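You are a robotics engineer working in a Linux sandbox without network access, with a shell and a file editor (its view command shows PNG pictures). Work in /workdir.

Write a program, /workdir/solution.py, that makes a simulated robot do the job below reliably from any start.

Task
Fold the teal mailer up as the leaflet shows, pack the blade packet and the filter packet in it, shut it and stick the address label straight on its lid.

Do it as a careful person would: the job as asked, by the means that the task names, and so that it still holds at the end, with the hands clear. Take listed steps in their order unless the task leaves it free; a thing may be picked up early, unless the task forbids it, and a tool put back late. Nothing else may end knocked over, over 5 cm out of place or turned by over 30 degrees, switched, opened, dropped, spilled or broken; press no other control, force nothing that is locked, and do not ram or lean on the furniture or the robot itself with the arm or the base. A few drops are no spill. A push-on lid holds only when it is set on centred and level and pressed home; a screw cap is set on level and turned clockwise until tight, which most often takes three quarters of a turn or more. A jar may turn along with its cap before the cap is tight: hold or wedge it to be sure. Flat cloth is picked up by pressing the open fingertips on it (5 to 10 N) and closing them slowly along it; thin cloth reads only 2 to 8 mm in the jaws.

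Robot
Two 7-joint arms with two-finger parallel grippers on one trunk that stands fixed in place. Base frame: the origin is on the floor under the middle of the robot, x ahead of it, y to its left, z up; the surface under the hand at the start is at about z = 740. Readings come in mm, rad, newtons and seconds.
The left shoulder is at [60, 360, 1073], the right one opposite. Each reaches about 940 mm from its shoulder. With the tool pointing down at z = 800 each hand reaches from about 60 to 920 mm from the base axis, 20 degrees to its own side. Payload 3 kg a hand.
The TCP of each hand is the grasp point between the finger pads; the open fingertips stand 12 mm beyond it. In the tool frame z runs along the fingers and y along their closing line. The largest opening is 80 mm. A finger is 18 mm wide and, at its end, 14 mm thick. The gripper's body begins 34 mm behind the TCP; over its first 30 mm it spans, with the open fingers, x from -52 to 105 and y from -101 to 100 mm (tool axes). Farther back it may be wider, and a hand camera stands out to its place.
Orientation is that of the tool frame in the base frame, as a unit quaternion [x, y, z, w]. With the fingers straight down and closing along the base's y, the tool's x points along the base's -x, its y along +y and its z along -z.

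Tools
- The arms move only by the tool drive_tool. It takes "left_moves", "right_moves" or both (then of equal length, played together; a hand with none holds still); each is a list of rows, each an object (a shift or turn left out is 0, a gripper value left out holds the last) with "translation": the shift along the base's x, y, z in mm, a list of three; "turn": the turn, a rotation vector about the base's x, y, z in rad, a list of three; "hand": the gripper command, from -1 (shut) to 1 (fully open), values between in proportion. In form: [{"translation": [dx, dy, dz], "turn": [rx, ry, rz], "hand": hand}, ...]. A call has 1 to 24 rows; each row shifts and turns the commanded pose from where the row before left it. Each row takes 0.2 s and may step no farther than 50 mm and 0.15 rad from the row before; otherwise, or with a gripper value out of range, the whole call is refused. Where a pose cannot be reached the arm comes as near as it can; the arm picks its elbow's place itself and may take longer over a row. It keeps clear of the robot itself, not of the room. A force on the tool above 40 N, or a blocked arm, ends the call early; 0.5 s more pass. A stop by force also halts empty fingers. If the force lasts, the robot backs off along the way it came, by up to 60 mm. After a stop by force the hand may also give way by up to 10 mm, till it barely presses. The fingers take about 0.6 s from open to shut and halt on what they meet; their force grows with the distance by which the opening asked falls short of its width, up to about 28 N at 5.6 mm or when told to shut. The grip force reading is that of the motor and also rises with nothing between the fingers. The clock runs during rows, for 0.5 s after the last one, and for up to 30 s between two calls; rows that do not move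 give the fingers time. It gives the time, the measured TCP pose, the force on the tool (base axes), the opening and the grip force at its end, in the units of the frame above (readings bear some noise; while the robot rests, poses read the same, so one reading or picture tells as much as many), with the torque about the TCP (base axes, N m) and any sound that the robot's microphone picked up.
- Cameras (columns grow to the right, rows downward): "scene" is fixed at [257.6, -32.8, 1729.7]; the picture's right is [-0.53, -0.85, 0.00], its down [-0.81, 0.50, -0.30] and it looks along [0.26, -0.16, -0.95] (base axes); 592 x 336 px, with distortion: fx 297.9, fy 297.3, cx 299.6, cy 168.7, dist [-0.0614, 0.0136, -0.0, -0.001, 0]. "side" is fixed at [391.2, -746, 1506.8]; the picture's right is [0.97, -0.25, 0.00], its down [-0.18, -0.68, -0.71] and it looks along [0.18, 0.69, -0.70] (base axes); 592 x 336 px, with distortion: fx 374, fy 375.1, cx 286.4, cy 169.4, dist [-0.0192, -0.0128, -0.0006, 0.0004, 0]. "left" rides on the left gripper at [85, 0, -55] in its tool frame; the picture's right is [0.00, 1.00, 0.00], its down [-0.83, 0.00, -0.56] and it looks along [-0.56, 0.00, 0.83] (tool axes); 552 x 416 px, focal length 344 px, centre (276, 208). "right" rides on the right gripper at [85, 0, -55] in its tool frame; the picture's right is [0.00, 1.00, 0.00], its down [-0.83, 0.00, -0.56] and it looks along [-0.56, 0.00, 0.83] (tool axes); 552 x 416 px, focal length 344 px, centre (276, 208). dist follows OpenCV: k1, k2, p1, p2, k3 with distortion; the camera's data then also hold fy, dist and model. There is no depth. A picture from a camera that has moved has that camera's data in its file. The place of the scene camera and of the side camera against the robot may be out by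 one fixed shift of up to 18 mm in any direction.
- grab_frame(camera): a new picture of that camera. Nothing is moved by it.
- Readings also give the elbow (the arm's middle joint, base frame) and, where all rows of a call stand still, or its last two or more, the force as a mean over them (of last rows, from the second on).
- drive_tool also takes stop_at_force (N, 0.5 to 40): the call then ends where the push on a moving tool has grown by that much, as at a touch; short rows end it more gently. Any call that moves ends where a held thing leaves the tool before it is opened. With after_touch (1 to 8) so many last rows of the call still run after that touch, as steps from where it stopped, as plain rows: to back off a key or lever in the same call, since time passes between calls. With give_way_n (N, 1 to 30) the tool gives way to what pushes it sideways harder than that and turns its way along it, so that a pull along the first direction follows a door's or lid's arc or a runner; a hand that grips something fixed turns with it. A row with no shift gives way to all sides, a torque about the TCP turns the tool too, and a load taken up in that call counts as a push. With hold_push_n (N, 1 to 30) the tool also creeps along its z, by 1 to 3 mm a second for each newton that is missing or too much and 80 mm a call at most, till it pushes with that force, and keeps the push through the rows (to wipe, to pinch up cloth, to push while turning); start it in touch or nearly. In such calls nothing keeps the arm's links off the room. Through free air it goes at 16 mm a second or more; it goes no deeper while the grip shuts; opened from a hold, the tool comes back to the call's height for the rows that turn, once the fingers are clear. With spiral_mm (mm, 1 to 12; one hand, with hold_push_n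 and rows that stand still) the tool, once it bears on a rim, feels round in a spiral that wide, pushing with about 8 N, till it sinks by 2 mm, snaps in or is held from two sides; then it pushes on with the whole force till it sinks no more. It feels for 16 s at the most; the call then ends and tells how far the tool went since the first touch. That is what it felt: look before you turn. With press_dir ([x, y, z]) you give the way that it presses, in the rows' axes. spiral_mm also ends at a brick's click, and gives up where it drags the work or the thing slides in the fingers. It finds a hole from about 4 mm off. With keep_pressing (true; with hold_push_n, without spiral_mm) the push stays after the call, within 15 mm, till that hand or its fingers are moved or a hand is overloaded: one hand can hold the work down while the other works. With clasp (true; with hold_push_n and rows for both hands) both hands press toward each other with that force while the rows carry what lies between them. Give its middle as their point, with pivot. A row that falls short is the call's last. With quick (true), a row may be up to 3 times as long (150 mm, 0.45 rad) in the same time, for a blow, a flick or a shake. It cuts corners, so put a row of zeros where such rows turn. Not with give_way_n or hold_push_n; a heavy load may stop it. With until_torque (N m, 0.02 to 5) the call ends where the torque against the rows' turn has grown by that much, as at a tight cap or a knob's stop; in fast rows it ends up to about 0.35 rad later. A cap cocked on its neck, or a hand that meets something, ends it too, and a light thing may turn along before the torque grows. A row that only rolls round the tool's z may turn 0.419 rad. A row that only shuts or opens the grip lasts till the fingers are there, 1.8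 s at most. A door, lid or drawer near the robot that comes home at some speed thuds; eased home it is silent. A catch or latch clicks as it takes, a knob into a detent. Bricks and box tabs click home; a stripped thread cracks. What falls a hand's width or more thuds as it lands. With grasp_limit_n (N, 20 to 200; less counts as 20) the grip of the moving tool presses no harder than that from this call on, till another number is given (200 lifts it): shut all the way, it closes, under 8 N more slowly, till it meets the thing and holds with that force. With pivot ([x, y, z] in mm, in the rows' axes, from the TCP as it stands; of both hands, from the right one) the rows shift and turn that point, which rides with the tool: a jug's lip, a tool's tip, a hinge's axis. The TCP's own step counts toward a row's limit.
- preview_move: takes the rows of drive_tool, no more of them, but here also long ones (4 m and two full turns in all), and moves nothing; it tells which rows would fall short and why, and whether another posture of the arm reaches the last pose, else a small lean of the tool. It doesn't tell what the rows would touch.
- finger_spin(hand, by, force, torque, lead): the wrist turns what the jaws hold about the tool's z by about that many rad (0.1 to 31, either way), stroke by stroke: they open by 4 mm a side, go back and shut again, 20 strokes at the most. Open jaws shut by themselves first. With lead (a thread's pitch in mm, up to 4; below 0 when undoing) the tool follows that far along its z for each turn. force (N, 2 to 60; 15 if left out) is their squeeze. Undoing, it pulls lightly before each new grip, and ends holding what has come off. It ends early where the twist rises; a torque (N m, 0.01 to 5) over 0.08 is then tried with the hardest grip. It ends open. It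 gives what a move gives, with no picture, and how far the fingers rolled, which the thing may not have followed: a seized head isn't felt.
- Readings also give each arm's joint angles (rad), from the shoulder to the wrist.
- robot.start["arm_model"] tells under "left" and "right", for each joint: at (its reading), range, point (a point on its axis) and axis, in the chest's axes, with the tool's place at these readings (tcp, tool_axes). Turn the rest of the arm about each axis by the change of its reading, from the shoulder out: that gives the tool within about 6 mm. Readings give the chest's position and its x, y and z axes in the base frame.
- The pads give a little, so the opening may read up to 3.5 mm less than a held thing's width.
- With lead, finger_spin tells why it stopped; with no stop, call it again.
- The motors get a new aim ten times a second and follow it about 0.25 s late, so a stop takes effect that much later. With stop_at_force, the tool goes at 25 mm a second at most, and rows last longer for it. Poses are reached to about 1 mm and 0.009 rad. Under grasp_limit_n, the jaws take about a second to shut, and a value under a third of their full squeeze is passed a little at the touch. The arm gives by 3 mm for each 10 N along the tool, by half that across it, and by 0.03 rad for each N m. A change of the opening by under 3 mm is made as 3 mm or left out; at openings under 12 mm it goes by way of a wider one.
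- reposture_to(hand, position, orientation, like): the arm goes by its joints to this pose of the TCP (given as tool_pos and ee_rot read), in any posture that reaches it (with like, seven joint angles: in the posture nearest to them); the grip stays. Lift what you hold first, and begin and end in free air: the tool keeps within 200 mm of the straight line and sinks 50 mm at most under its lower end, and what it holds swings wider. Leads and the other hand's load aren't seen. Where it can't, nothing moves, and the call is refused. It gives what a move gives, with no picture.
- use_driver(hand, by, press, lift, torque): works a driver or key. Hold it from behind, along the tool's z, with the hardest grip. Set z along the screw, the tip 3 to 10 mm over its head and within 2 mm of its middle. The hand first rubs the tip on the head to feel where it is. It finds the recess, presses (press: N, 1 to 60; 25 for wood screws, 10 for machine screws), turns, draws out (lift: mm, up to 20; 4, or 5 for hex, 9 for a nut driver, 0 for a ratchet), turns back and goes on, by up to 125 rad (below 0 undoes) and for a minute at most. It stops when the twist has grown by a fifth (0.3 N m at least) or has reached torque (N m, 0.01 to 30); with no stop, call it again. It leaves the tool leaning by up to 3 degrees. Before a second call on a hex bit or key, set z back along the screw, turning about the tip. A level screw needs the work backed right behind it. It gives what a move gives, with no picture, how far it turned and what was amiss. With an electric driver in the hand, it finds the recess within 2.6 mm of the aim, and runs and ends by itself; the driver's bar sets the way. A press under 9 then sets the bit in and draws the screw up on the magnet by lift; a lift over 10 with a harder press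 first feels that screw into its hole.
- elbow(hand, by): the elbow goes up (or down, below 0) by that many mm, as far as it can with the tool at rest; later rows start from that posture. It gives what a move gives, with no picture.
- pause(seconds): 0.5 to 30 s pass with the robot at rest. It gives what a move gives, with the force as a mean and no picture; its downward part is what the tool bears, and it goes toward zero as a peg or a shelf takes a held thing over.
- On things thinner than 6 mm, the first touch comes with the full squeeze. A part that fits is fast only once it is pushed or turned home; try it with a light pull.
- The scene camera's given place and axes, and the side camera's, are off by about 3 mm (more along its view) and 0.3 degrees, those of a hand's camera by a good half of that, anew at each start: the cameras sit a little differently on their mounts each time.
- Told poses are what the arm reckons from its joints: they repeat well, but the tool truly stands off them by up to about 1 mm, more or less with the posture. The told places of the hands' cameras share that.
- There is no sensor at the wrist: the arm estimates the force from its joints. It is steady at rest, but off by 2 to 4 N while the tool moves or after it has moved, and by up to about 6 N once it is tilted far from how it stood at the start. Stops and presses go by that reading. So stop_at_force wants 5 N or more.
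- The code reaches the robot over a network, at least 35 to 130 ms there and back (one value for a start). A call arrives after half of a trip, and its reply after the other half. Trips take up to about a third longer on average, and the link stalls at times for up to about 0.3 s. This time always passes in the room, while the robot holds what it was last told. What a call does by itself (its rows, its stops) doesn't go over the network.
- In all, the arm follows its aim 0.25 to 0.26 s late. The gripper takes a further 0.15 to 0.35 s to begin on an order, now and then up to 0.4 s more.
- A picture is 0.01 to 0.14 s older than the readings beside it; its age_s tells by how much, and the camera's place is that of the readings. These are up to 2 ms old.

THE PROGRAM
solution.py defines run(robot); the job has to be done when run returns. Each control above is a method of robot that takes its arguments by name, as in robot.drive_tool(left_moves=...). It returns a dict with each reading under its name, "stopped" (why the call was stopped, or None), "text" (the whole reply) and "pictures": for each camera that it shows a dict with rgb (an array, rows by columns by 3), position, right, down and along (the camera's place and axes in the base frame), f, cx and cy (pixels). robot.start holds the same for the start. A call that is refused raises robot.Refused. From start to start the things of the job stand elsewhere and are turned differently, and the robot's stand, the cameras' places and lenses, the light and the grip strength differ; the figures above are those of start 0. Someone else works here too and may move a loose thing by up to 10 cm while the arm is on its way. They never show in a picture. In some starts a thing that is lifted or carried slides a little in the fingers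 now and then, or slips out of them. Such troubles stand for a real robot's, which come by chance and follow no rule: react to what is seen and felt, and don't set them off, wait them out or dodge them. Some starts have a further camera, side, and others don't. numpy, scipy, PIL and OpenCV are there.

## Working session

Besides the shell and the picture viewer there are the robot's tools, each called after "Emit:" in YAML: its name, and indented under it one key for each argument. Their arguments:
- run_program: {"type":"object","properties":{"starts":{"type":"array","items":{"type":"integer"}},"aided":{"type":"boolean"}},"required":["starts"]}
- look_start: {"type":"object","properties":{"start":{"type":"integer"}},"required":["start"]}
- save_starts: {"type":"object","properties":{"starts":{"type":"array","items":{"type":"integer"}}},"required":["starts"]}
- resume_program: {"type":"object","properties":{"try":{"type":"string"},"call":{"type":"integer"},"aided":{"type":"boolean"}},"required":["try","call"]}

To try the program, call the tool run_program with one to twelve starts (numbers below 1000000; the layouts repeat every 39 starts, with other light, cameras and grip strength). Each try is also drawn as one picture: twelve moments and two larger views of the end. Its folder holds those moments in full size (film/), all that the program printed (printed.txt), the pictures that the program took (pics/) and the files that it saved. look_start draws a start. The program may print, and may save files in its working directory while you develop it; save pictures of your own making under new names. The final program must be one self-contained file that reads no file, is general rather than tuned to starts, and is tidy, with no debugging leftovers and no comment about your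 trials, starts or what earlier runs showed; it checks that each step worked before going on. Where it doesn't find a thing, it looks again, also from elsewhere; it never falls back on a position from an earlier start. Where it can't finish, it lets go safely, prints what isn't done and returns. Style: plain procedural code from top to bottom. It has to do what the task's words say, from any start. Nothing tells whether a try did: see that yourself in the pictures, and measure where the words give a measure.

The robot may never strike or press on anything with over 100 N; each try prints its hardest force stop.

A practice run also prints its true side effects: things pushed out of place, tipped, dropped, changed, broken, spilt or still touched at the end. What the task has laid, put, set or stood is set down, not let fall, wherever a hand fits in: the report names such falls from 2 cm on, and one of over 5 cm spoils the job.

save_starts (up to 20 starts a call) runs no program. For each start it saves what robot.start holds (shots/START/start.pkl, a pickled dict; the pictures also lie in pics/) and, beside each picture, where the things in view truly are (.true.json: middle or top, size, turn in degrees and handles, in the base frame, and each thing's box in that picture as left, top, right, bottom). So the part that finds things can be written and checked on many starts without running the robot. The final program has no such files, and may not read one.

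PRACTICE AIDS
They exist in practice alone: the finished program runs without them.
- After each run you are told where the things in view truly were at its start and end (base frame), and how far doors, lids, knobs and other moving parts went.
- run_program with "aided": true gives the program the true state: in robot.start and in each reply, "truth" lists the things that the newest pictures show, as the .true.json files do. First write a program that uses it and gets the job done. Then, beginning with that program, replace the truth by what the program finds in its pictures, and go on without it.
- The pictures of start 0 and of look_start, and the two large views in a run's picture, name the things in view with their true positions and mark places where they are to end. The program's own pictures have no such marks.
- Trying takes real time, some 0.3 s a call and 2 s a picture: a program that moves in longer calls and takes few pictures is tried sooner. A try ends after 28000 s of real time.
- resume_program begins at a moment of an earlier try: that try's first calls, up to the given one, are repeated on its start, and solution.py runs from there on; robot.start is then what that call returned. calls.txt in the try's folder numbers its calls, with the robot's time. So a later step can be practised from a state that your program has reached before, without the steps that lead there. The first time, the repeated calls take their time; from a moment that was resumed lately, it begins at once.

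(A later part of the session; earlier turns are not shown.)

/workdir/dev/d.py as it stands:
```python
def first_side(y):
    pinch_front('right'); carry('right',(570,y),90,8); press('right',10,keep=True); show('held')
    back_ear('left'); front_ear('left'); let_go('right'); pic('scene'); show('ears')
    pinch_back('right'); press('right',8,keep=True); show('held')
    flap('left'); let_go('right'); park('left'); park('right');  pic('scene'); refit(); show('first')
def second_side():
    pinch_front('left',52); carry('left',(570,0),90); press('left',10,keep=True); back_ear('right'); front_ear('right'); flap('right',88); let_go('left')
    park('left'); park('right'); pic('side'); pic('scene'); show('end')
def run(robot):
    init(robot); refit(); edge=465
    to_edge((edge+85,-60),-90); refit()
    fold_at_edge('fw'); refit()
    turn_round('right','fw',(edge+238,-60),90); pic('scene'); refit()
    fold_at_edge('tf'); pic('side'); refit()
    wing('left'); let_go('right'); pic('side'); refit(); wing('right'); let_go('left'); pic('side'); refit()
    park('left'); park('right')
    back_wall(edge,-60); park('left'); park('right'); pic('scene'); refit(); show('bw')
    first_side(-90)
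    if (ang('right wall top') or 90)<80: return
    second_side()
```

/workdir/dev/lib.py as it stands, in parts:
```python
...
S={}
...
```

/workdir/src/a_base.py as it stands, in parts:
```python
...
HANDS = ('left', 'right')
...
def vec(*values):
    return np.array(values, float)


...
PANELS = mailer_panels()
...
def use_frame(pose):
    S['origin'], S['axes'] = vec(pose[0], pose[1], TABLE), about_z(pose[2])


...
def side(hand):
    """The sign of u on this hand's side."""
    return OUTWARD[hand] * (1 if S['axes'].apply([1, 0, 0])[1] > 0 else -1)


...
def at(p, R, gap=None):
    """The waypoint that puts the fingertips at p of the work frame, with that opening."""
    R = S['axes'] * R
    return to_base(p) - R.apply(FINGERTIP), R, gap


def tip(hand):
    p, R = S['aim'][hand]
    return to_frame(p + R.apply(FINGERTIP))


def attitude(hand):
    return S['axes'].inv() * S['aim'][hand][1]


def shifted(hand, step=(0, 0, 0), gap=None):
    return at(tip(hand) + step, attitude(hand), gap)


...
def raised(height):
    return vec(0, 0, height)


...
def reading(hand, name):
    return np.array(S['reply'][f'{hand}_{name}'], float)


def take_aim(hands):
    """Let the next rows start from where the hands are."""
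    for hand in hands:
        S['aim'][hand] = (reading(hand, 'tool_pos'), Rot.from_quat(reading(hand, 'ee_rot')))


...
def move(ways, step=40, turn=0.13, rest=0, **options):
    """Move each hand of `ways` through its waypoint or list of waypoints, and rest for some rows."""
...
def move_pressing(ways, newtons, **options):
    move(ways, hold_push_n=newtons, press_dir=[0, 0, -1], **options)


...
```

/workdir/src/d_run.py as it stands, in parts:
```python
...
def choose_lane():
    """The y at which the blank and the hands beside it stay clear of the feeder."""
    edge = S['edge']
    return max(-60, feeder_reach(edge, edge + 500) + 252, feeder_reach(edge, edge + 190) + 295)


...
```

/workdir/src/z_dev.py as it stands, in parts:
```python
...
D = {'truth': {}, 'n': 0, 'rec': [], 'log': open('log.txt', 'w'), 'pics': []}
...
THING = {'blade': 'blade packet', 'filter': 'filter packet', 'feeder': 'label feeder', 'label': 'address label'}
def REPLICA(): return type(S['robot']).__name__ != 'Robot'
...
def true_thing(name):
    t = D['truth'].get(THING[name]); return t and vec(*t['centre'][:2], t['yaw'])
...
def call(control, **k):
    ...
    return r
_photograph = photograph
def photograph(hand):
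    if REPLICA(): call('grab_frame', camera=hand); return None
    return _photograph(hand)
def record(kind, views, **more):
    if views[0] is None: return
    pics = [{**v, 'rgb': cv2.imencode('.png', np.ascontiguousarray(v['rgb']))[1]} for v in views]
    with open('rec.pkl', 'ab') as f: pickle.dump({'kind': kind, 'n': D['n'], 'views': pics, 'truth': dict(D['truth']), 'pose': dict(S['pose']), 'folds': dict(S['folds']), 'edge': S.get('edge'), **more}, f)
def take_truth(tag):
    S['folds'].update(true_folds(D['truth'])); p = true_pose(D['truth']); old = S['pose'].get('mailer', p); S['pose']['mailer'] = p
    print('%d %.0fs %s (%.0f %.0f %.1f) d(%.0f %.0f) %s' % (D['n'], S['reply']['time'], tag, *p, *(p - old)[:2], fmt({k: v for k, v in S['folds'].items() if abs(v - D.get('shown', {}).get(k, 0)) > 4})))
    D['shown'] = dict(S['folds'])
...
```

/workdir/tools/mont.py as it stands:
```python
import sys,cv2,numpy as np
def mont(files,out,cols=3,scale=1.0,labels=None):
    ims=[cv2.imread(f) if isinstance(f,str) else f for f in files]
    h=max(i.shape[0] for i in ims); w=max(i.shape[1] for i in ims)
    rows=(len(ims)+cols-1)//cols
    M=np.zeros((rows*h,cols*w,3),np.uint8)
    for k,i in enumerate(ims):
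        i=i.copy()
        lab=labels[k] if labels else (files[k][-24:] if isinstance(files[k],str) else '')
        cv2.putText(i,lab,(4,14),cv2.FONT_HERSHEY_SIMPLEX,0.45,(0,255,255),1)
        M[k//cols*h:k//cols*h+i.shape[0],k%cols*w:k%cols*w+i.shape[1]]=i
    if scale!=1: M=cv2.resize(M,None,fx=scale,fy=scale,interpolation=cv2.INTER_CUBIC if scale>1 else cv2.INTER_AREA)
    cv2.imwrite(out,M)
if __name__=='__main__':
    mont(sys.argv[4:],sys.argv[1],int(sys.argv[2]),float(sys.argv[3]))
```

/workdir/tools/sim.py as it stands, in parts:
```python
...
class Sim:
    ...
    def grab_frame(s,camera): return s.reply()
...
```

Emit:
run_program:
  starts: [31,9,23]
  aided: true

```text
start 31: the program crashed; ended at 3 s after 3 calls; force stops 0; side effects: none; picture: runs/049_start31/film.png
truly, at the start (base frame, mm): teal mailer middle [595.0, -122.0, 741.0], turned -90.0 degrees; blade packet middle [574.0, 214.0, 748.0], turned 47.0 degrees; teal mailer inside top [599.0, -122.0, 743.0], turned -90.0 degrees; filter packet middle [721.0, 181.0, 748.0], turned -72.0 degrees; address label middle [614.0, -404.0, 815.0], turned -94.0 degrees; teal mailer right front ear middle [514.0, -231.0, 741.0], turned to -0.0 degrees (shut 90.0, open 0.0); teal mailer right outer wall middle [595.0, -240.0, 741.0], turned to -0.0 degrees (shut 90.0, open 0.0); teal mailer right wall top middle [596.0, -272.0, 741.0], turned to 0.0 degrees (shut 90.0, open 0.0); teal mailer right inner wall middle [596.0, -304.0, 741.0], turned to 0.0 degrees (shut 90.0, open 0.0); teal mailer left inner wall middle [594.0, 59.0, 741.0], turned to 0.0 degrees (shut 90.0, open 0.0); teal mailer front wall middle [512.0, -123.0, 741.0], turned to 0.0 degrees (shut 90.0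, open 0.0); teal mailer left wall top middle [594.0, 28.0, 741.0], turned to 0.0 degrees (shut 90.0, open 0.0); label feeder middle [659.0, -407.0, 777.0], turned -94.0 degrees; teal mailer left front ear middle [512.0, -14.0, 741.0], turned to -0.0 degrees (shut 90.0, open 0.0); teal mailer right back ear middle [677.0, -230.0, 741.0], turned to 0.0 degrees (shut 90.0, open 0.0); teal mailer left outer wall middle [594.0, -5.0, 741.0], turned to -0.0 degrees (shut 90.0, open 0.0)
truly, at the end (base frame, mm): teal mailer middle [595.0, -122.0, 741.0], turned -90.0 degrees; blade packet middle [574.0, 214.0, 748.0], turned 47.0 degrees; teal mailer inside top [599.0, -122.0, 743.0], turned -90.0 degrees; filter packet middle [721.0, 181.0, 748.0], turned -72.0 degrees; address label middle [614.0, -404.0, 815.0], turned -94.0 degrees; teal mailer right front ear middle [514.0, -231.0, 741.0], turned to -0.0 degrees (shut 90.0, open 0.0); teal mailer right outer wall middle [595.0, -240.0, 741.0], turned to -0.0 degrees (shut 90.0, open 0.0); teal mailer right wall top middle [596.0, -272.0, 741.0], turned to 0.0 degrees (shut 90.0, open 0.0); teal mailer right inner wall middle [596.0, -304.0, 741.0], turned to 0.0 degrees (shut 90.0, open 0.0); red charging lead middle [603.0, 355.0, 743.0]; teal mailer front wall middle [512.0, -123.0, 741.0], turned to 0.0 degrees (shut 90.0, open 0.0); label feeder middle [659.0, -407.0, 777.0], turned -94.0 degrees; teal mailer right back ear middle [677.0, -230.0, 741.0], turned to 0.0 degrees (shut 90.0, open 0.0); red charging lead middle [603.0, 463.0, 743.0]; yellow charging plug middle [724.0, 331.0, 746.0], turned -90.0 degrees; yellow charging plug middle [724.0, 379.0, 746.0], turned -90.0 degrees
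truly, parts that move: teal mailer right front ear turns from 90 (shut) to 0 (open) degrees: -0 at the start, -0 to -0 on the way, -0 at the end; teal mailer right outer wall turns from 90 (shut) to 0 (open) degrees: -0 at the start, -0 to -0 on the way, -0 at the end; teal mailer right wall top turns from 90 (shut) to 0 (open) degrees: 0 at the start, 0 to 0 on the way, 0 at the end; teal mailer right inner wall turns from 90 (shut) to 0 (open) degrees: 0 at the start, 0 to 0 on the way, 0 at the end; teal mailer left inner wall turns from 90 (shut) to 0 (open) degrees: 0 at the start, 0 to 0 on the way, 0 at the end; teal mailer front wall turns from 90 (shut) to 0 (open) degrees: 0 at the start, 0 to 0 on the way, 0 at the end; teal mailer left wall top turns from 90 (shut) to 0 (open) degrees: 0 at the start, 0 to 0 on the way, 0 at the end; teal mailer left front ear turns from 90 (shut) to 0 (open) degrees: -0 at the start, -0 to -0 on the way, -0 at the end
Traceback (most recent call last):
  File "solution.py", line 1058, in run
    survey()
    ~~~~~~^^
  File "solution.py", line 372, in survey
    views = [view_from_above(hand, 545, OUTWARD[hand] * 300, 440) for hand in HANDS]
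             ~~~~~~~~~~~~~~~^^^^^^^^^^^^^^^^^^^^^^^^^^^^^^^^^^^^^
  File "solution.py", line 368, in view_from_above
    return photograph(hand)
  File "solution.py", line 1129, in photograph
    return _photograph(hand)
  File "solution.py", line 346, in photograph
    return call('grab_frame', camera=hand)['pictures'][hand]
           ~~~~^^^^^^^^^^^^^^^^^^^^^^^^^^^
  File "solution.py", line 1109, in call
    s = '%d %.0fs %s' % (D['n'], r['time'], where)
                                 ~^^^^^^^^
KeyError: 'time'

start 9: the program crashed; ended at 4 s after 3 calls; force stops 0; side effects: none; picture: runs/049_start9/film.png
truly, at the start (base frame, mm): teal mailer middle [422.0, -48.0, 741.0], turned -100.0 degrees; blade packet middle [518.0, 233.0, 748.0], turned -61.0 degrees; teal mailer inside top [426.0, -49.0, 743.0], turned -100.0 degrees; filter packet middle [640.0, 225.0, 748.0], turned 93.0 degrees; address label middle [580.0, -327.0, 815.0], turned -100.0 degrees; label feeder middle [624.0, -336.0, 777.0], turned -100.0 degrees; teal mailer right lid wing middle [567.0, -174.0, 741.0], turned to 0.0 degrees (shut 90.0, open 0.0); teal mailer right back ear middle [483.0, -170.0, 741.0], turned to 0.0 degrees (shut 90.0, open 0.0); teal mailer right inner wall middle [390.0, -227.0, 741.0], turned to 0.0 degrees (shut 90.0, open 0.0); teal mailer right wall top middle [395.0, -196.0, 741.0], turned to 0.0 degrees (shut 90.0, open 0.0); teal mailer right outer wall middle [401.0, -164.0, 741.0], turned to -0.0 degrees (shut 90.0, open 0.0); teal mailer lid middle [584.0, -78.0, 741.0], turned to -0.0 degrees (shut 90.0, open 0.0); mailer leaflet middle [779.0, -90.0, 885.0], turned -90.0 degrees; teal mailer tuck flap middle [660.0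, -92.0, 741.0], turned to -0.0 degrees (shut 90.0, open 0.0); teal mailer back wall middle [504.0, -63.0, 741.0], turned to -0.0 degrees (shut 90.0, open 0.0); yellow charging plug middle [524.0, 331.0, 746.0], turned -90.0 degrees
truly, at the end (base frame, mm): teal mailer middle [422.0, -48.0, 741.0], turned -100.0 degrees; blade packet middle [518.0, 233.0, 748.0], turned -61.0 degrees; teal mailer inside top [426.0, -49.0, 743.0], turned -100.0 degrees; filter packet middle [640.0, 225.0, 748.0], turned 93.0 degrees; address label middle [580.0, -327.0, 815.0], turned -100.0 degrees; label feeder middle [624.0, -336.0, 777.0], turned -100.0 degrees; teal mailer right lid wing middle [567.0, -174.0, 741.0], turned to 0.0 degrees (shut 90.0, open 0.0); teal mailer right back ear middle [483.0, -170.0, 741.0], turned to 0.0 degrees (shut 90.0, open 0.0); teal mailer right inner wall middle [390.0, -227.0, 741.0], turned to 0.0 degrees (shut 90.0, open 0.0); teal mailer right wall top middle [395.0, -196.0, 741.0], turned to 0.0 degrees (shut 90.0, open 0.0); teal mailer right outer wall middle [401.0, -164.0, 741.0], turned to -0.0 degrees (shut 90.0, open 0.0); teal mailer lid middle [584.0, -78.0, 741.0], turned to -0.0 degrees (shut 90.0, open 0.0); mailer leaflet middle [779.0, -90.0, 885.0], turned -90.0 degrees; teal mailer tuck flap middle [660.0, -92.0, 741.0], turned to -0.0 degrees (shut 90.0, open 0.0); yellow charging plug middle [524.0, 331.0, 746.0], turned -90.0 degrees; teal mailer back wall middle [504.0, -63.0, 741.0], turned to -0.0 degrees (shut 90.0, open 0.0)
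truly, parts that move: teal mailer right lid wing turns from 90 (shut) to 0 (open) degrees: 0 at the start, 0 to 0 on the way, 0 at the end; teal mailer right back ear turns from 90 (shut) to 0 (open) degrees: 0 at the start, 0 to 0 on the way, 0 at the end; teal mailer right inner wall turns from 90 (shut) to 0 (open) degrees: 0 at the start, 0 to 0 on the way, 0 at the end; teal mailer right wall top turns from 90 (shut) to 0 (open) degrees: 0 at the start, 0 to 0 on the way, 0 at the end; teal mailer right outer wall turns from 90 (shut) to 0 (open) degrees: -0 at the start, -0 to -0 on the way, -0 at the end; teal mailer lid turns from 90 (shut) to 0 (open) degrees: -0 at the start, -0 to -0 on the way, -0 at the end; teal mailer tuck flap turns from 90 (shut) to 0 (open) degrees: -0 at the start, -0 to -0 on the way, -0 at the end; teal mailer back wall turns from 90 (shut) to 0 (open) degrees: -0 at the start, -0 to -0 on the way, -0 at the end
Traceback (most recent call last):
  File "solution.py", line 1058, in run
    survey()
    ~~~~~~^^
  File "solution.py", line 372, in survey
    views = [view_from_above(hand, 545, OUTWARD[hand] * 300, 440) for hand in HANDS]
             ~~~~~~~~~~~~~~~^^^^^^^^^^^^^^^^^^^^^^^^^^^^^^^^^^^^^
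  File "solution.py", line 368, in view_from_above
    return photograph(hand)
  File "solution.py", line 1129, in photograph
    return _photograph(hand)
  File "solution.py", line 346, in photograph
    return call('grab_frame', camera=hand)['pictures'][hand]
           ~~~~^^^^^^^^^^^^^^^^^^^^^^^^^^^
  File "solution.py", line 1109, in call
    s = '%d %.0fs %s' % (D['n'], r['time'], where)
                                 ~^^^^^^^^
KeyError: 'time'

start 23: the program crashed; ended at 4 s after 3 calls; force stops 0; side effects: none; picture: runs/049_start23/film.png
truly, at the start (base frame, mm): teal mailer middle [630.0, -22.0, 741.0], turned 52.0 degrees; blade packet middle [664.0, 245.0, 748.0], turned -87.0 degrees; teal mailer inside top [626.0, -19.0, 743.0], turned 52.0 degrees; filter packet middle [853.0, 243.0, 748.0], turned 180.0 degrees; address label middle [696.0, -330.0, 815.0], turned -90.0 degrees; red charging lead middle [603.0, 405.0, 743.0]; yellow charging plug middle [724.0, 381.0, 746.0], turned -90.0 degrees; yellow charging plug middle [724.0, 429.0, 746.0], turned -90.0 degrees; teal mailer right lid wing middle [559.0, 157.0, 741.0], turned to 0.0 degrees (shut 90.0, open 0.0); teal mailer left inner wall middle [519.0, -166.0, 741.0], turned to 0.0 degrees (shut 90.0, open 0.0); teal mailer left wall top middle [538.0, -141.0, 741.0], turned to 0.0 degrees (shut 90.0, open 0.0); red charging lead middle [603.0, 513.0, 743.0]; teal mailer left outer wall middle [558.0, -115.0, 741.0], turned to -0.0 degrees (shut 90.0, open 0.0); yellow charging plug middle [724.0, 489.0, 746.0], turned -90.0 degrees; teal mailer left front ear middle [628.0, -158.0, 741.0], turned to -0.0 degrees (shut 90.0, open 0.0); teal mailer right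 back ear middle [631.0, 114.0, 741.0], turned to 0.0 degrees (shut 90.0, open 0.0)
truly, at the end (base frame, mm): teal mailer middle [630.0, -22.0, 741.0], turned 52.0 degrees; blade packet middle [664.0, 245.0, 748.0], turned -87.0 degrees; teal mailer inside top [626.0, -19.0, 743.0], turned 52.0 degrees; filter packet middle [853.0, 243.0, 748.0], turned 180.0 degrees; address label middle [696.0, -330.0, 815.0], turned -90.0 degrees; teal mailer left inner wall middle [519.0, -166.0, 741.0], turned to 0.0 degrees (shut 90.0, open 0.0); teal mailer left wall top middle [538.0, -141.0, 741.0], turned to 0.0 degrees (shut 90.0, open 0.0); teal mailer left outer wall middle [558.0, -115.0, 741.0], turned to -0.0 degrees (shut 90.0, open 0.0); teal mailer left front ear middle [628.0, -158.0, 741.0], turned to -0.0 degrees (shut 90.0, open 0.0); teal mailer left back ear middle [499.0, -58.0, 741.0], turned to 0.0 degrees (shut 90.0, open 0.0); red charging lead middle [603.0, 405.0, 743.0]; label feeder middle [742.0, -330.0, 777.0], turned -90.0 degrees; teal mailer left lid wing middle [439.0, 1.0, 741.0], turned to 0.0 degrees (shut 90.0, open 0.0); teal mailer front wall middle [695.0, -72.0, 741.0], turned to 0.0 degrees (shut 90.0, open 0.0); yellow charging plug middle [724.0, 381.0, 746.0], turned -90.0 degrees; red charging lead middle [603.0, 513.0, 743.0]
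truly, parts that move: teal mailer right lid wing turns from 90 (shut) to 0 (open) degrees: 0 at the start, 0 to 0 on the way, 0 at the end; teal mailer left inner wall turns from 90 (shut) to 0 (open) degrees: 0 at the start, 0 to 0 on the way, 0 at the end; teal mailer left wall top turns from 90 (shut) to 0 (open) degrees: 0 at the start, 0 to 0 on the way, 0 at the end; teal mailer left outer wall turns from 90 (shut) to 0 (open) degrees: -0 at the start, -0 to -0 on the way, -0 at the end; teal mailer left front ear turns from 90 (shut) to 0 (open) degrees: -0 at the start, -0 to -0 on the way, -0 at the end; teal mailer right back ear turns from 90 (shut) to 0 (open) degrees: 0 at the start, 0 to 0 on the way, 0 at the end; teal mailer left back ear turns from 90 (shut) to 0 (open) degrees: 0 at the start, 0 to 0 on the way, 0 at the end; teal mailer left lid wing turns from 90 (shut) to 0 (open) degrees: 0 at the start, 0 to 0 on the way, 0 at the end
Traceback (most recent call last):
  File "solution.py", line 1058, in run
    survey()
    ~~~~~~^^
  File "solution.py", line 372, in survey
    views = [view_from_above(hand, 545, OUTWARD[hand] * 300, 440) for hand in HANDS]
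             ~~~~~~~~~~~~~~~^^^^^^^^^^^^^^^^^^^^^^^^^^^^^^^^^^^^^
  File "solution.py", line 368, in view_from_above
    return photograph(hand)
  File "solution.py", line 1129, in photograph
    return _photograph(hand)
  File "solution.py", line 346, in photograph
    return call('grab_frame', camera=hand)['pictures'][hand]
           ~~~~^^^^^^^^^^^^^^^^^^^^^^^^^^^
  File "solution.py", line 1109, in call
    s = '%d %.0fs %s' % (D['n'], r['time'], where)
                                 ~^^^^^^^^
KeyError: 'time'
```

```bash
cd /workdir; python - <<'E'
s=open('src/b_vision.py').read()
s=s.replace("return call('grab_frame', camera=hand)['pictures'][hand]","return S['robot'].grab_frame(camera=hand)['pictures'][hand]")
open('src/b_vision.py','w').write(s)
s=open('src/z_dev.py').read()
i=s.index("_photograph = photograph"); j=s.index("def record")
s=s[:i]+"""def photograph(hand):
    r = S['robot'].grab_frame(camera=hand); D['n'] += 1
    if 'truth' in r: D['truth'].update({t['name']: t for t in r['truth']})
    return None if REPLICA() else r['pictures'][hand]
"""+s[j:]
open('src/z_dev.py','w').write(s)
E
tools/mkdev; cat runs/049_start31/log.txt; cat runs/049_start31/calls.txt | cut -c1-200; grep -n "truth" dev/lib.py | head; sed -n 1,200p tools/sim.py | grep -n "def go" -A28
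```

```text
1151 solution.py
1 2s view_from_above/repose:286 | l(545 334 337) F(0 -1 1) g79.9 q-0.2,-0.1,0.1,2.2,0.6,1.2,1.1 | box(595 -122) y-90 z1 t0 |  
2 3s view_from_above/grip:271 | l(545 333 337) F(1 -1 0) g0.0 q-0.2,-0.1,0.1,2.2,0.6,1.2,1.1 | box(595 -122) y-90 z1 t0 |  
1 1.8 s reposture_to
2 3.2 s drive_tool
3 3.3 s grab_frame
12:    if 'truth' in r: S['truth']=r['truth']
21:    for t in S['truth']:
24:    return ' '.join('%s=%.0f'%(''.join(w[0] for w in t['name'].split()[2:]) if t['name']!='teal mailer lid' else 'lid',t['now']) for t in sorted(S['truth'],key=lambda t:t['name']) if 'now' in t and 'mailer' in t['name'] and abs(t['now'])>2.5)
86:    with open('log.jsonl','a') as f: f.write(json.dumps({'tag':tag,'n':S['ncall'],'truth':S.get('truth'),'c':S['c'].tolist(),'Rm':S['Rm'].as_quat().tolist(),**{k:v for k,v in S['last'].items() if k.startswith(('left_','right_'))}})+'\n')
95:    "frame from the truth"
180:def go(files,fn='run',views=((-60,30),),cols=4,**kw):
181-    rb=Sim(**kw); G={}
182-    for f in files: exec(compile(open('/workdir/'+f).read(),f,'exec'),G)
183-    sh=G['show']
184-    def show(tag='',*a,**k):
185-        sh(tag,*a,**k); r=rb.report()
186-        if r.strip(): print('       ',r)
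187-        if not tag.startswith('.'): rb.snap(tag)
188-    G['show']=show; os.chdir('/workdir/out'); t=time.time()
189-    try: G[fn](rb) if isinstance(fn,str) else fn(G,rb)
190-    finally: print('calls',rb.n,'time',round(rb.d.time),'cpu',round(time.time()-t)); rb.film(views,cols)
191-    return rb
```

Emit:
run_program:
  starts: [31]
  aided: true

```text
start 31: the program ran to its end; ended at 187 s after 139 calls; force stops 3, the hardest at 40 N; side effects: none; picture: runs/050_start31/film.png
truly, at the start (base frame, mm): teal mailer middle [595.0, -122.0, 741.0], turned -90.0 degrees; blade packet middle [574.0, 214.0, 748.0], turned 47.0 degrees; teal mailer inside top [599.0, -122.0, 743.0], turned -90.0 degrees; filter packet middle [721.0, 181.0, 748.0], turned -72.0 degrees; address label middle [614.0, -404.0, 815.0], turned -94.0 degrees; teal mailer right front ear middle [514.0, -231.0, 741.0], turned to -0.0 degrees (shut 90.0, open 0.0); teal mailer right outer wall middle [595.0, -240.0, 741.0], turned to -0.0 degrees (shut 90.0, open 0.0); teal mailer right wall top middle [596.0, -272.0, 741.0], turned to 0.0 degrees (shut 90.0, open 0.0); teal mailer right inner wall middle [596.0, -304.0, 741.0], turned to 0.0 degrees (shut 90.0, open 0.0); teal mailer left inner wall middle [594.0, 59.0, 741.0], turned to 0.0 degrees (shut 90.0, open 0.0); teal mailer front wall middle [512.0, -123.0, 741.0], turned to 0.0 degrees (shut 90.0, open 0.0); teal mailer left wall top middle [594.0, 28.0, 741.0], turned to 0.0 degrees (shut 90.0, open 0.0); label feeder middle [659.0, -407.0, 777.0], turned -94.0 degrees; teal mailer left front ear middle [512.0, -14.0, 741.0], turned to -0.0 degrees (shut 90.0, open 0.0); teal mailer right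 back ear middle [677.0, -230.0, 741.0], turned to 0.0 degrees (shut 90.0, open 0.0); teal mailer left outer wall middle [594.0, -5.0, 741.0], turned to -0.0 degrees (shut 90.0, open 0.0)
truly, at the end (base frame, mm): teal mailer middle [478.0, -2.0, 742.0], turned -115.0 degrees; blade packet middle [547.0, 226.0, 748.0], turned -8.0 degrees; teal mailer inside top [481.0, -4.0, 743.0], turned -115.0 degrees; filter packet middle [734.0, 214.0, 748.0], turned 180.0 degrees; address label middle [614.0, -404.0, 815.0], turned -94.0 degrees; teal mailer left inner wall middle [556.0, 162.0, 742.0], turned to 0.3 degrees (shut 90.0, open 0.0); teal mailer left wall top middle [542.0, 133.0, 742.0], turned to 0.2 degrees (shut 90.0, open 0.0); teal mailer right lid wing middle [585.0, -161.0, 742.0], turned to 0.0 degrees (shut 90.0, open 0.0); label feeder middle [659.0, -407.0, 777.0], turned -94.0 degrees; teal mailer left outer wall middle [528.0, 104.0, 742.0], turned to 0.1 degrees (shut 90.0, open 0.0); teal mailer right back ear middle [505.0, -135.0, 742.0], turned to 0.3 degrees (shut 90.0, open 0.0); red charging lead middle [603.0, 355.0, 743.0]; teal mailer left front ear middle [450.0, 131.0, 742.0], turned to 0.3 degrees (shut 90.0, open 0.0); teal mailer left back ear middle [598.0, 61.0, 742.0], turned to 0.2 degrees (shut 90.0, open 0.0); yellow charging plug middle [724.0, 331.0, 746.0], turned -90.0 degrees; teal mailer right inner wall middle [400.0, -166.0, 742.0], turned to 0.9 degrees (shut 90.0, open 0.0)
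truly, parts that move: teal mailer right front ear turns from 90 (shut) to 0 (open) degrees: -0 at the start, -0 to 0.6 on the way, 0.6 at the end; teal mailer right outer wall turns from 90 (shut) to 0 (open) degrees: -0 at the start, -0.1 to 6.1 on the way, -0.1 at the end; teal mailer right wall top turns from 90 (shut) to 0 (open) degrees: 0 at the start, 0 to 3.2 on the way, 1 at the end; teal mailer right inner wall turns from 90 (shut) to 0 (open) degrees: 0 at the start, 0 to 1.1 on the way, 0.9 at the end; teal mailer left inner wall turns from 90 (shut) to 0 (open) degrees: 0 at the start, 0 to 1.2 on the way, 0.3 at the end; teal mailer front wall turns from 90 (shut) to 0 (open) degrees: 0 at the start, 0 to 0.1 on the way, 0.1 at the end; teal mailer left wall top turns from 90 (shut) to 0 (open) degrees: 0 at the start, 0 to 1.1 on the way, 0.2 at the end; teal mailer left front ear turns from 90 (shut) to 0 (open) degrees: -0 at the start, -0 to 0.7 on the way, 0.3 at the end
11 16s table (595 -122 -90.0) d(0 0) 
edge 465 {'mailer': [595.0, -122.0, -90.0], 'blade': [574.0, 214.0, 47.0], 'filter': [721.0, 181.0, -72.0], 'feeder': [659.0, -407.0, -94.0], 'label': [614.0, -404.0, -94.0]}
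39 58s run (595 -122 -89.8) d(-0 -0) 
52 77s bring (586 -67 -85.9) d(-8 -5) 
   ! 60 bring/push_flat:511 stopped in row 3 (right hand): the force on the tool passed  
Trouble with folding the front: stopped in row 3 (right hand): the force on the tool passed its limit at 40 N (the readings are from after the stop); the commanded pose is now the measured one
71 100s look_again (581 -71 -86.8) d(-5 -4) 
   ! 79 bring/push_flat:511 stopped in row 3 (right hand): the force on the tool passed  
Trouble with folding the front: stopped in row 3 (right hand): the force on the tool passed its limit at 40 N (the readings are from after the stop); the commanded pose is now the measured one
90 128s look_again (571 -61 -87.2) d(-10 10) 
106 146s bring (556 -54 -87.1) d(7 -6) 
   ! 114 bring/push_flat:511 stopped in row 3 (left hand): the force on the tool passed i 
Trouble with folding the front: stopped in row 3 (left hand): the force on the tool passed its limit at 40 N (the readings are from after the stop); the commanded pose is now the measured one
125 170s look_again (520 -30 -73.4) d(-36 24) 
Trouble with folding the front: moved
139 187s look_again (478 -2 -115.4) d(-43 28) 
Stopped (gave up on folding the front). Not done: folding the mailer, packing it, shutting it, labelling it.
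```

```bash
cd /workdir; sed -n '34,66p' runs/050_start31/log.txt | sed 's/ q[-0-9.,]*//g' | cut -c1-200; grep -n "def edge_push" -A32 dev/*.py | cut -c1-220 | head -60; grep -n "^def " dev/ops.py dev/d.py | cut -c1-120
```

```text
44 66s nudge_from_feeder/press:267 | r(152 71 5) F(0 0 4) g0.0 | box(-0 0) y-90 z1 t0 |  
45 70s bring/nudge_from_feeder:493 | r(84 73 5) F(4 2 6) g0.0 | box(-55 -8) y-86 z1 t0 |  
46 71s bring/nudge_from_feeder:494 | r(84 71 103) F(0 2 -2) g0.0 | box(-55 -8) y-86 z2 t0 |  
47 72s views_from_both_sides/rise:281 | r(144 71 200) F(0 2 -1) g0.0 | box(5 -8) y-86 z2 t0 |  
48 74s stand_by/repose:286 | l(-241 7 310) F(0 -1 0) g0.0 | box(5 -8) y-86 z2 t0 |  
49 76s stand_by/repose:286 | r(240 5 310) F(-2 -0 -2) g0.0 | box(5 -8) y-86 z2 t0 |  
50 77s look/views_from_both_sides:359 | l(-240 7 310) F(-1 -0 1) g0.0 | r(240 4 310) F(-2 -0 -2) g0.0 | box(5 -8) y-86 z2 t0 |  
53 79s push_flat/repose:286 | l(-160 126 220) F(0 0 -0) g0.0 | box(0 -0) y-86 z2 t0 |  
54 81s push_flat/repose:286 | r(160 125 220) F(2 1 -1) g0.0 | box(0 0) y-86 z2 t0 |  
55 82s bring/push_flat:507 | l(-132 124 110) F(-0 -0 1) g0.0 | r(133 124 110) F(-0 2 -2) g0.0 | box(0 0) y-86 z2 t0 |  
58 85s bring/push_flat:509 | l(-132 124 2) F(-0 0 1) g0.0 | r(133 125 3) F(-1 2 -2) g0.0 | box(0 0) y-86 z2 t0 |  
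59 86s bring/push_flat:510 | l(-132 124 0) F(-2 -1 5) g0.0 | r(133 124 0) F(-1 -0 4) g0.0 | box(0 0) y-86 z2 t0 |  
60 87s bring/push_flat:511 | l(-130 124 0) F(-3 -0 1) g0.0 | r(131 124 1) F(2 1 -1) g10.1 | box(0 0) y-86 z2 t0 |  stopped in row 3 (right hand): the force on the tool passed its limit at 40 N (the re
61 89s let_go/grip:271 | l(-131 124 0) F(-5 0 0) g0.0 | r(132 125 1) F(3 0 -1) g28.8 | box(4 -9) y-84 z2 t0 |  
62 90s withdraw/let_go:301 | l(-130 124 0) F(-2 0 1) g0.0 | r(131 125 80) F(-0 1 -3) g30.0 | box(5 -9) y-84 z2 t0 |  
63 92s withdraw/rise:281 | l(-130 124 0) F(-2 -0 -0) g0.0 | r(131 124 199) F(-1 -0 -1) g30.0 | box(5 -10) y-84 z2 t0 |  
64 93s let_go/grip:271 | l(-130 124 1) F(-2 -0 -0) g30.0 | box(5 -6) y-86 z2 t0 |  
65 94s withdraw/let_go:301 | l(-130 124 80) F(0 1 1) g30.0 | box(5 -6) y-86 z2 t0 |  
66 96s withdraw/rise:281 | l(-130 124 200) F(1 1 1) g30.0 | box(5 -7) y-86 z2 t0 |  
67 97s stand_by/repose:286 | l(-242 31 310) F(-0 1 2) g30.0 | box(5 -7) y-86 z2 t0 |  
68 99s stand_by/repose:286 | r(238 -3 310) F(0 1 -0) g30.0 | box(5 -7) y-86 z2 t0 |  
69 100s look/views_from_both_sides:359 | l(-242 31 310) F(-0 0 2) g0.0 | r(237 -4 310) F(0 1 -2) g0.0 | box(5 -7) y-86 z2 t0 |  
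72 102s push_flat/repose:286 | l(-160 125 220) F(-1 0 1) g0.0 | box(1 -1) y-86 z2 t0 |  
73 104s push_flat/repose:286 | r(160 126 219) F(-1 1 -2) g0.0 | box(1 -1) y-86 z2 t0 |  
74 106s bring/push_flat:507 | l(-133 125 109) F(1 -0 2) g0.0 | r(132 124 110) F(-1 1 0) g0.0 | box(1 -1) y-86 z2 t0 |  
77 108s bring/push_flat:509 | l(-132 125 3) F(-1 0 2) g0.0 | r(132 124 3) F(0 1 0) g0.0 | box(1 -1) y-86 z2 t0 |  
78 110s bring/push_flat:510 | l(-132 124 0) F(-3 -1 6) g0.0 | r(133 124 0) F(0 -2 5) g0.0 | box(1 -1) y-86 z2 t0 |  
79 111s bring/push_flat:511 | l(-125 123 0) F(-1 1 2) g0.0 | r(128 123 0) F(-0 1 -1) g0.0 | box(1 -1) y-86 z2 t0 |  stopped in row 3 (right hand): the force on the tool passed its limit at 40 N (the r
80 117s let_go/grip:271 | l(-127 123 0) F(-4 2 1) g21.8 | r(128 123 0) F(2 -0 -1) g0.0 | box(-4 -7) y-89 z2 t0 |  
81 118s withdraw/let_go:301 | l(-126 123 79) F(-2 1 -1) g28.1 | r(128 124 0) F(1 1 -1) g0.0 | box(-5 -11) y-89 z45 t17 | o+=6 t+=3 w+=-3 
82 119s withdraw/rise:281 | l(-126 123 199) F(-0 -0 -0) g30.0 | r(128 123 1) F(0 0 -2) g0.0 | box(-13 -13) y-89 z2 t0 |  
83 121s let_go/grip:271 | r(128 123 1) F(0 1 -2) g30.0 | box(-13 -13) y-89 z2 t0 |  
84 122s withdraw/let_go:301 | r(127 123 80) F(-1 0 -4) g30.0 | box(-13 -13) y-89 z2 t0 |  
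dev/ops.py:1:def slide(n=5,**plan):
dev/ops.py:3:def pn(h,k): return 'lr'[side(h)>0]+k
dev/ops.py:4:def point(name,ang,spot,off=0):
dev/ops.py:6:def to_edge(c,yw):
dev/ops.py:22:def hold_card(h,p,R,g,n=24,like=None):
dev/ops.py:26:def sweep(h,name,st,spot,R,a,b,step=12,hold=2):
dev/ops.py:28:def fold_at_edge(name):
dev/ops.py:41:def let_go(h,g=40):
dev/ops.py:43:def repose(h,w,like):
dev/ops.py:45:def park(h): rise(h); repose(h,(A(520,-OUT[h]*300,1000),HOME),[-1.0,-0.3,1.1,2.4,0.4,0.9,-0.1])
dev/ops.py:46:def rise(h,z=200):
dev/ops.py:48:def arrive(h,p,R,g,like,out=60):
dev/ops.py:50:def turn_round(h,name,c,yw):
dev/ops.py:60:def about_u(d): return Rot.from_rotvec([np.radians(d),0,0])
dev/ops.py:61:def pinch_tuck(h,u,lean=20,tf=104,like=[-0.6,0.5,1.0,2.4,-0.3,0.4,-1.0]):
dev/ops.py:65:def wing(h):
dev/ops.py:75:def back_wall(edge,y,d=35,hv=-31):
dev/ops.py:88:def pinch_front(h,u=56,lean=26,fw=87):
dev/ops.py:92:def pinch_back(h,u=83,lean=32,z=36):
dev/ops.py:98:def carry(h,c,yw,up=25):
dev/ops.py:101:def back_ear(h,k=0.15):
dev/ops.py:109:def front_ear(h):
dev/ops.py:115:def flap(h,far=208):
dev/ops.py:127:def roll(h,v=-8):
dev/ops.py:145:def pack_one(name,width,across,cam,spot,h='left'):
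dev/ops.py:152:def pack():
dev/ops.py:157:def shut_lid():
dev/d.py:1:def first_side(y):
dev/d.py:6:def second_side():
dev/d.py:9:def run(robot):
```

```bash
cd /workdir; sed -n 1,21p dev/ops.py | cut -c1-260; grep -n "def go\b" -A22 dev/lib.py | cut -c1-220; grep -n "^def " dev/lib.py | cut -c1-100 | head -40; sed -n 1,25p runs/036_start31/printed.txt | cut -c1-200
```

```text
def slide(n=5,**plan):
    move(**plan,step=5,turn=0.05,hold_push_n=n,press_dir=[0,0,-1],quiet=True); sync(plan); S['pressed']|=set(plan)
def pn(h,k): return 'lr'[side(h)>0]+k
def point(name,ang,spot,off=0):
    R,t=frame(name,ang); return t+R.apply(A(*spot,off))
def to_edge(c,yw):
    e=1 if yw<0 else -1
    R={h:ori([0,0,-1],[-side(h),0,0]) for h in HANDS}
    corner={h:A(side(h)*143.5,69*e,0) for h in HANDS}
    off={h:A(side(h)*6,6*e,0) for h in HANDS}
    fly(**{h:at(corner[h]+off[h]+A(0,0,120),R[h],0) for h in HANDS})
    move(**{h:at(corner[h]+off[h]+A(0,0,2.5),R[h],0) for h in HANDS},step=20)
    r=note(S['robot'].drive_tool(left_moves=[{}]*5,right_moves=[{}]*5,hold_push_n=5,press_dir=[0,0,-1])); sync(); show('.down')
    def here(h): return at(A(*corner[h][:2],tip(h)[2]),R[h])
    slide(**{h:here(h) for h in HANDS}); show('.in')
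    c0,y0=S['c'][:2].copy(),yaw(); way={h:[] for h in HANDS}
    for k in np.linspace(0,1,5)[1:]:
        set_frame(c0+k*(A(*c)-c0),y0+k*(yw-y0))
        for h in HANDS: way[h].append(here(h))
    slide(**way); show('pushed')
    move(**{h:[shift(h,off[h]*0.4+A(0,0,5)),shift(h,A(0,0,100))] for h in HANDS})
5:def A(*x): return np.array(x,float)
6:def unit(v): v=np.array(v,float); return v/np.linalg.norm(v)
7:def init(robot):
10:def note(r):
15:def meas(h):
17:def sync(hs=HANDS):
19:def force(h): return np.array(S['last'][h+'_ft_force'])
20:def T(name):
23:def angles():
25:def set_frame(c,yaw):
27:def W(p): return S['c']+S['Rm'].apply(p)
28:def M(p): return S['Rm'].inv().apply(np.array(p)-S['c'])
29:def ori(z,x):
33:def pose(p,R,tip=(0,0,0)):
37:def rows_for(h,wps,ns):
48:def move(left=None,right=None,step=40,turn=0.13,hold=0,quiet=False,**kw):
76:def extra(r):
78:def show(tag='',hs=HANDS):
87:def pic(c):
89:def pause(t=0.5): return note(S['robot'].pause(seconds=t))
90:def lean(deg,az):
94:def refit():
103:def ang(n):
105:def press(h,n,dirn=(0,0,-1),rows=4,keep=False):
109:def tipat(p,n,R,g=0):
113:def rectp(u0,u1,v0,v1): return [(u0,v0),(u1,v0),(u1,v1),(u0,v1)]
127:def frame(name,ang):
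132:def finger_points(g=0):
138:def touch(name,ang,spot,R,face=-1,gap=0):
144:def at(p,R,g=None): return (*pose(p,R,TIP),g)
145:def tip(h):
147:def rot(h): return S['Rm'].inv()*S[h][1]
148:def shift(h,d,g=None): return (S[h][0]+S['Rm'].apply(d),S[h][1],g)
150:def hold(h,p,R,n=20,g=None,keep=True):
155:def drag(h,c,yaw,n=8):
161:def side(h): return OUT[h]*(1 if S['Rm'].apply([1,0,0])[1]<0 else -1)
162:def yaw(): return S['Rm'].as_euler('zyx',degrees=True)[0]
164:def tool(cam,lean=0,toward=0,s=1):
170:def split(h,R):
174:def swing(h,w):
6.4 .down | l tip[-149.6, 74.9, 0.4] F[-0.7, -2.3, 6.4] g0.0 | r tip[149.3, 74.5, 0.5] F[-0.8, -1.5, 5.6] g0.0 | box[0, 0, 1] y-90.0 t0 | 
7.4 .in | l tip[-143.9, 69.3, 0.4] F[-3.2, 3.4, 1.8] g0.0 | r tip[144.5, 69.1, 0.4] F[1.7, 2.1, 2.3] g0.0 | box[0, 0, 1] y-90.0 t0 | 
11.4 pushed | l tip[-144.2, 67.5, 0.3] F[-0.6, -1.0, 6.0] g0.0 | r tip[143.9, 69.1, 0.3] F[6.1, 1.1, 6.4] g0.0 | box[0, -1, 1] y-90.0 t0 | 
30.8 held | l tip[-31.8, -135.1, 91.1] F[-0.9, -0.6, 2.4] g0.0 | r tip[11.7, 29.2, 8.7] F[6.1, -6.5, 23.9] g79.7 | box[0, 0, 1] y-90.0 t0 | 
36.8 fw 60 | l tip[-31.5, -87.6, 36.2] F[-1.2, -5.2, -2.9] g0.0 | r tip[11.1, 31.1, 10.7] F[4.8, -3.8, 23.4] g79.7 | box[0, 2, 7] y-90.0 t6 | bw=6 fw=41
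40.0 fw 137 | l tip[-30.5, -21.6, 36.0] F[0.3, -1.8, 4.1] g0.0 | r tip[11.2, 31.6, 8.6] F[4.3, -1.7, 24.9] g79.7 | box[-1, 3, 1] y-90.0 t0 | fw=133
  SHORT left [ 1.5 -2.6  7.5] 0.007 []
42.9 over | l tip[-30.6, -14.3, 27.8] F[-4.0, -8.8, 18.5] g0.0 | r tip[11.2, 31.7, 8.6] F[4.1, -0.5, 23.9] g79.7 | box[-1, 3, 1] y-90.0 t0 | fw=148 lfe=-31 rfe=-31
59.5 dwelt | l tip[-30.4, -12.2, 25.3] F[-0.3, -4.2, 10.5] g0.0 | r tip[11.1, 32.1, 8.6] F[3.8, 0.3, 23.8] g79.7 | box[-1, 3, 1] y-90.0 t0 | fw=153 lfe=-53 rfe=-53
62.6 fw 79 | l tip[-31.2, -71.6, 45.7] F[-0.3, 1.1, 1.2] g0.0 | r tip[11.0, 32.1, 8.6] F[3.9, -0.3, 24.4] g79.7 | box[-1, 3, 1] y-90.0 t0 | fw=92 lfe=-29 rfe=-29
64.0 up | l tip[-71.5, -110.6, 165.6] F[-1.5, -0.1, 0.8] g0.0 | r tip[12.6, 28.9, 117.4] F[1.8, 0.1, -3.8] g79.9 | box[-1, 3, 2] y-90.0 t0 | fw=92 lfe=-29 rfe=-29
76.8 pinched | r tip[-50.3, -59.7, 30.3] F[-0.5, 1.5, -1.0] g2.6 | box[0, -6, 2] y-90.0 t0 | fw=90 lfe=-29 rfe=-29
79.2 lifted | r tip[-49.9, -59.8, 210.0] F[0.3, 0.3, -2.1] g2.6 | box[0, -14, 154] y-90.0 t31 | fw=60 lfe=-29 rfe=-29
88.4 turned | r tip[-50.9, -60.4, 210.1] F[0.3, -0.4, -1.9] g2.6 | box[0, -16, 152] y90.0 t33 | fw=57 lfe=-29 rfe=-29
91.8 set | r tip[-51.1, -60.9, 30.0] F[1.5, -0.8, 1.0] g2.6 | box[0, -7, 2] y90.0 t0 | fw=90 lfe=-29 rfe=-29 row=6 rwt=3
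95.0 free | r tip[-51.4, -60.5, 109.7] F[3.2, 0.0, -1.6] g39.6 | box[-1, -7, 3] y90.0 t0 | fw=90 lfe=-29 rfe=-29 row=4 rwt=3
110.6 held | l tip[33.6, 291.5, 89.2] F[1.4, -0.9, 2.9] g0.0 | r tip[-11.9, 145.8, 8.9] F[-3.8, 9.0, 26.3] g79.4 | box[0, 0, 2] y90.0 t0 | fw=90 row=6
116.5 tf 60 | l tip[33.6, 245.8, 29.3] F[1.4, 2.9, -1.7] g0.0 | r tip[-12.0, 145.0, 8.8] F[-5.4, 6.6, 24.6] g79.4 | box[0, -1, 2] y90.0 t0 | fw=90 row=5 tf=56
120.8 tf 176 | l tip[32.5, 179.1, 13.9] F[0.7, 4.7, 7.9] g0.0 | r tip[-12.0, 144.9, 8.8] F[-5.1, 5.8, 24.5] g79.4 | box[0, -1, 2] y90.0 t0 | fw=90 row=5 tf=172
137.4 dwelt | l tip[32.6, 178.8, 13.9] F[0.7, 4.2, 7.9] g0.0 | r tip[-11.9, 144.6, 8.8] F[-5.0, 5.0, 24.1] g79.4 | box[0, -1, 2] y90.0 t0 | fw=90 row=5 tf=172
140.9 tf 93 | l tip[33.6, 222.6, 40.7] F[0.4, -1.3, 1.4] g0.0 | r tip[-11.9, 144.5, 8.8] F[-5.0, 5.4, 24.6] g79.4 | box[0, -1, 2] y90.0 t0 | fw=90 row=5 tf=104
142.4 up | l tip[73.1, 262.2, 160.1] F[-0.5, -0.3, 1.9] g0.0 | r tip[-12.3, 146.4, 117.8] F[-2.7, 1.5, -2.9] g79.7 | box[0, -1, 2] y90.0 t0 | fw=90 row=4 tf=104
164.1 .pinched | r tip[-19.1, 211.6, 24.4] F[1.6, 2.1, -3.3] g2.6 | box[0, 1, 2] y90.0 t0 | row=4 rwt=3 tf=104
166.1 lift | l tip[159.1, 179.2, 58.2] F[-0.5, -0.6, 1.0] g0.0 | r tip[-19.1, 211.5, 69.4] F[1.4, 1.5, -0.2] g2.6 | box[1, 4, 11] y90.0 t10 | tf=94
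172.5 down | l tip[110.2, 179.7, 8.2] F[1.7, 0.3, -1.5] g0.0 | r tip[-19.1, 207.0, 22.1] F[1.2, -1.3, 11.2] g2.6 | box[1, 0, 6] y90.0 t1 | rlw=34 row=4 tf=114
```

```bash
cd /workdir; cat >> src/z_dev.py <<'E'

def setup(robot, edge, lane=None):
    S.update(robot=robot, reply=robot.start, aim={}, pressing=set(), pose={}, folds=dict.fromkeys(PANELS, 0.0), edge=edge)
    take_aim(HANDS); D['truth'].update({t['name']: t for t in robot.start.get('truth', [])})
    for c in ('scene', 'left', 'right'):
        try: D['truth'].update({t['name']: t for t in robot.grab_frame(camera=c).get('truth', [])})
        except robot.Refused: pass
    S['reply'].setdefault('time', 0); take_truth('setup')
    for n in THING: S['pose'][n] = true_thing(n)
    S['lane'] = choose_lane() if lane is None else lane
    use_frame(S['pose']['mailer'])
E
cat > /tmp/x.py <<'E'
def run(robot):
    setup(robot, 465, -48)
    def tryit(tag, f):
        try: f(); print(tag, 'ok', [(tip(h).round(1).tolist(), reading(h,'ft_force').round().tolist(), reading(h,'finger_gap')) for h in HANDS])
        except Trouble as t:
            print(tag, 'FAIL', str(t)[:40], [(tip(h).round(1).tolist(), reading(h,'finger_gap')) for h in HANDS])
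            move({h: shifted(h, raised(2), 0) for h in HANDS}, rest=5)
            move_pressing({hand: shifted(hand) for hand in HANDS}, 5, rest=4)
    def go(u, v, gap=None, step=5):
        move_pressing({h: at(vec(side(h)*u, v, tip(h)[2]), attitude(h), gap) for h in HANDS}, 5, step=step)
    for i in range(3):
        tryit('in', lambda: go(122, 121.5)); tryit('out', lambda: go(132, 125))
    tryit('in gap', lambda: go(122, 121.5, 0)); tryit('out gap', lambda: go(132, 125, 0))
    tryit('far out', lambda: go(170, 125)); tryit('far in', lambda: go(132, 125))
    tryit('far out', lambda: go(170, 125, step=8)); tryit('far in', lambda: go(132, 125, step=8))
E
tools/mkdev /tmp/x.py
```

```text
1177 solution.py
```

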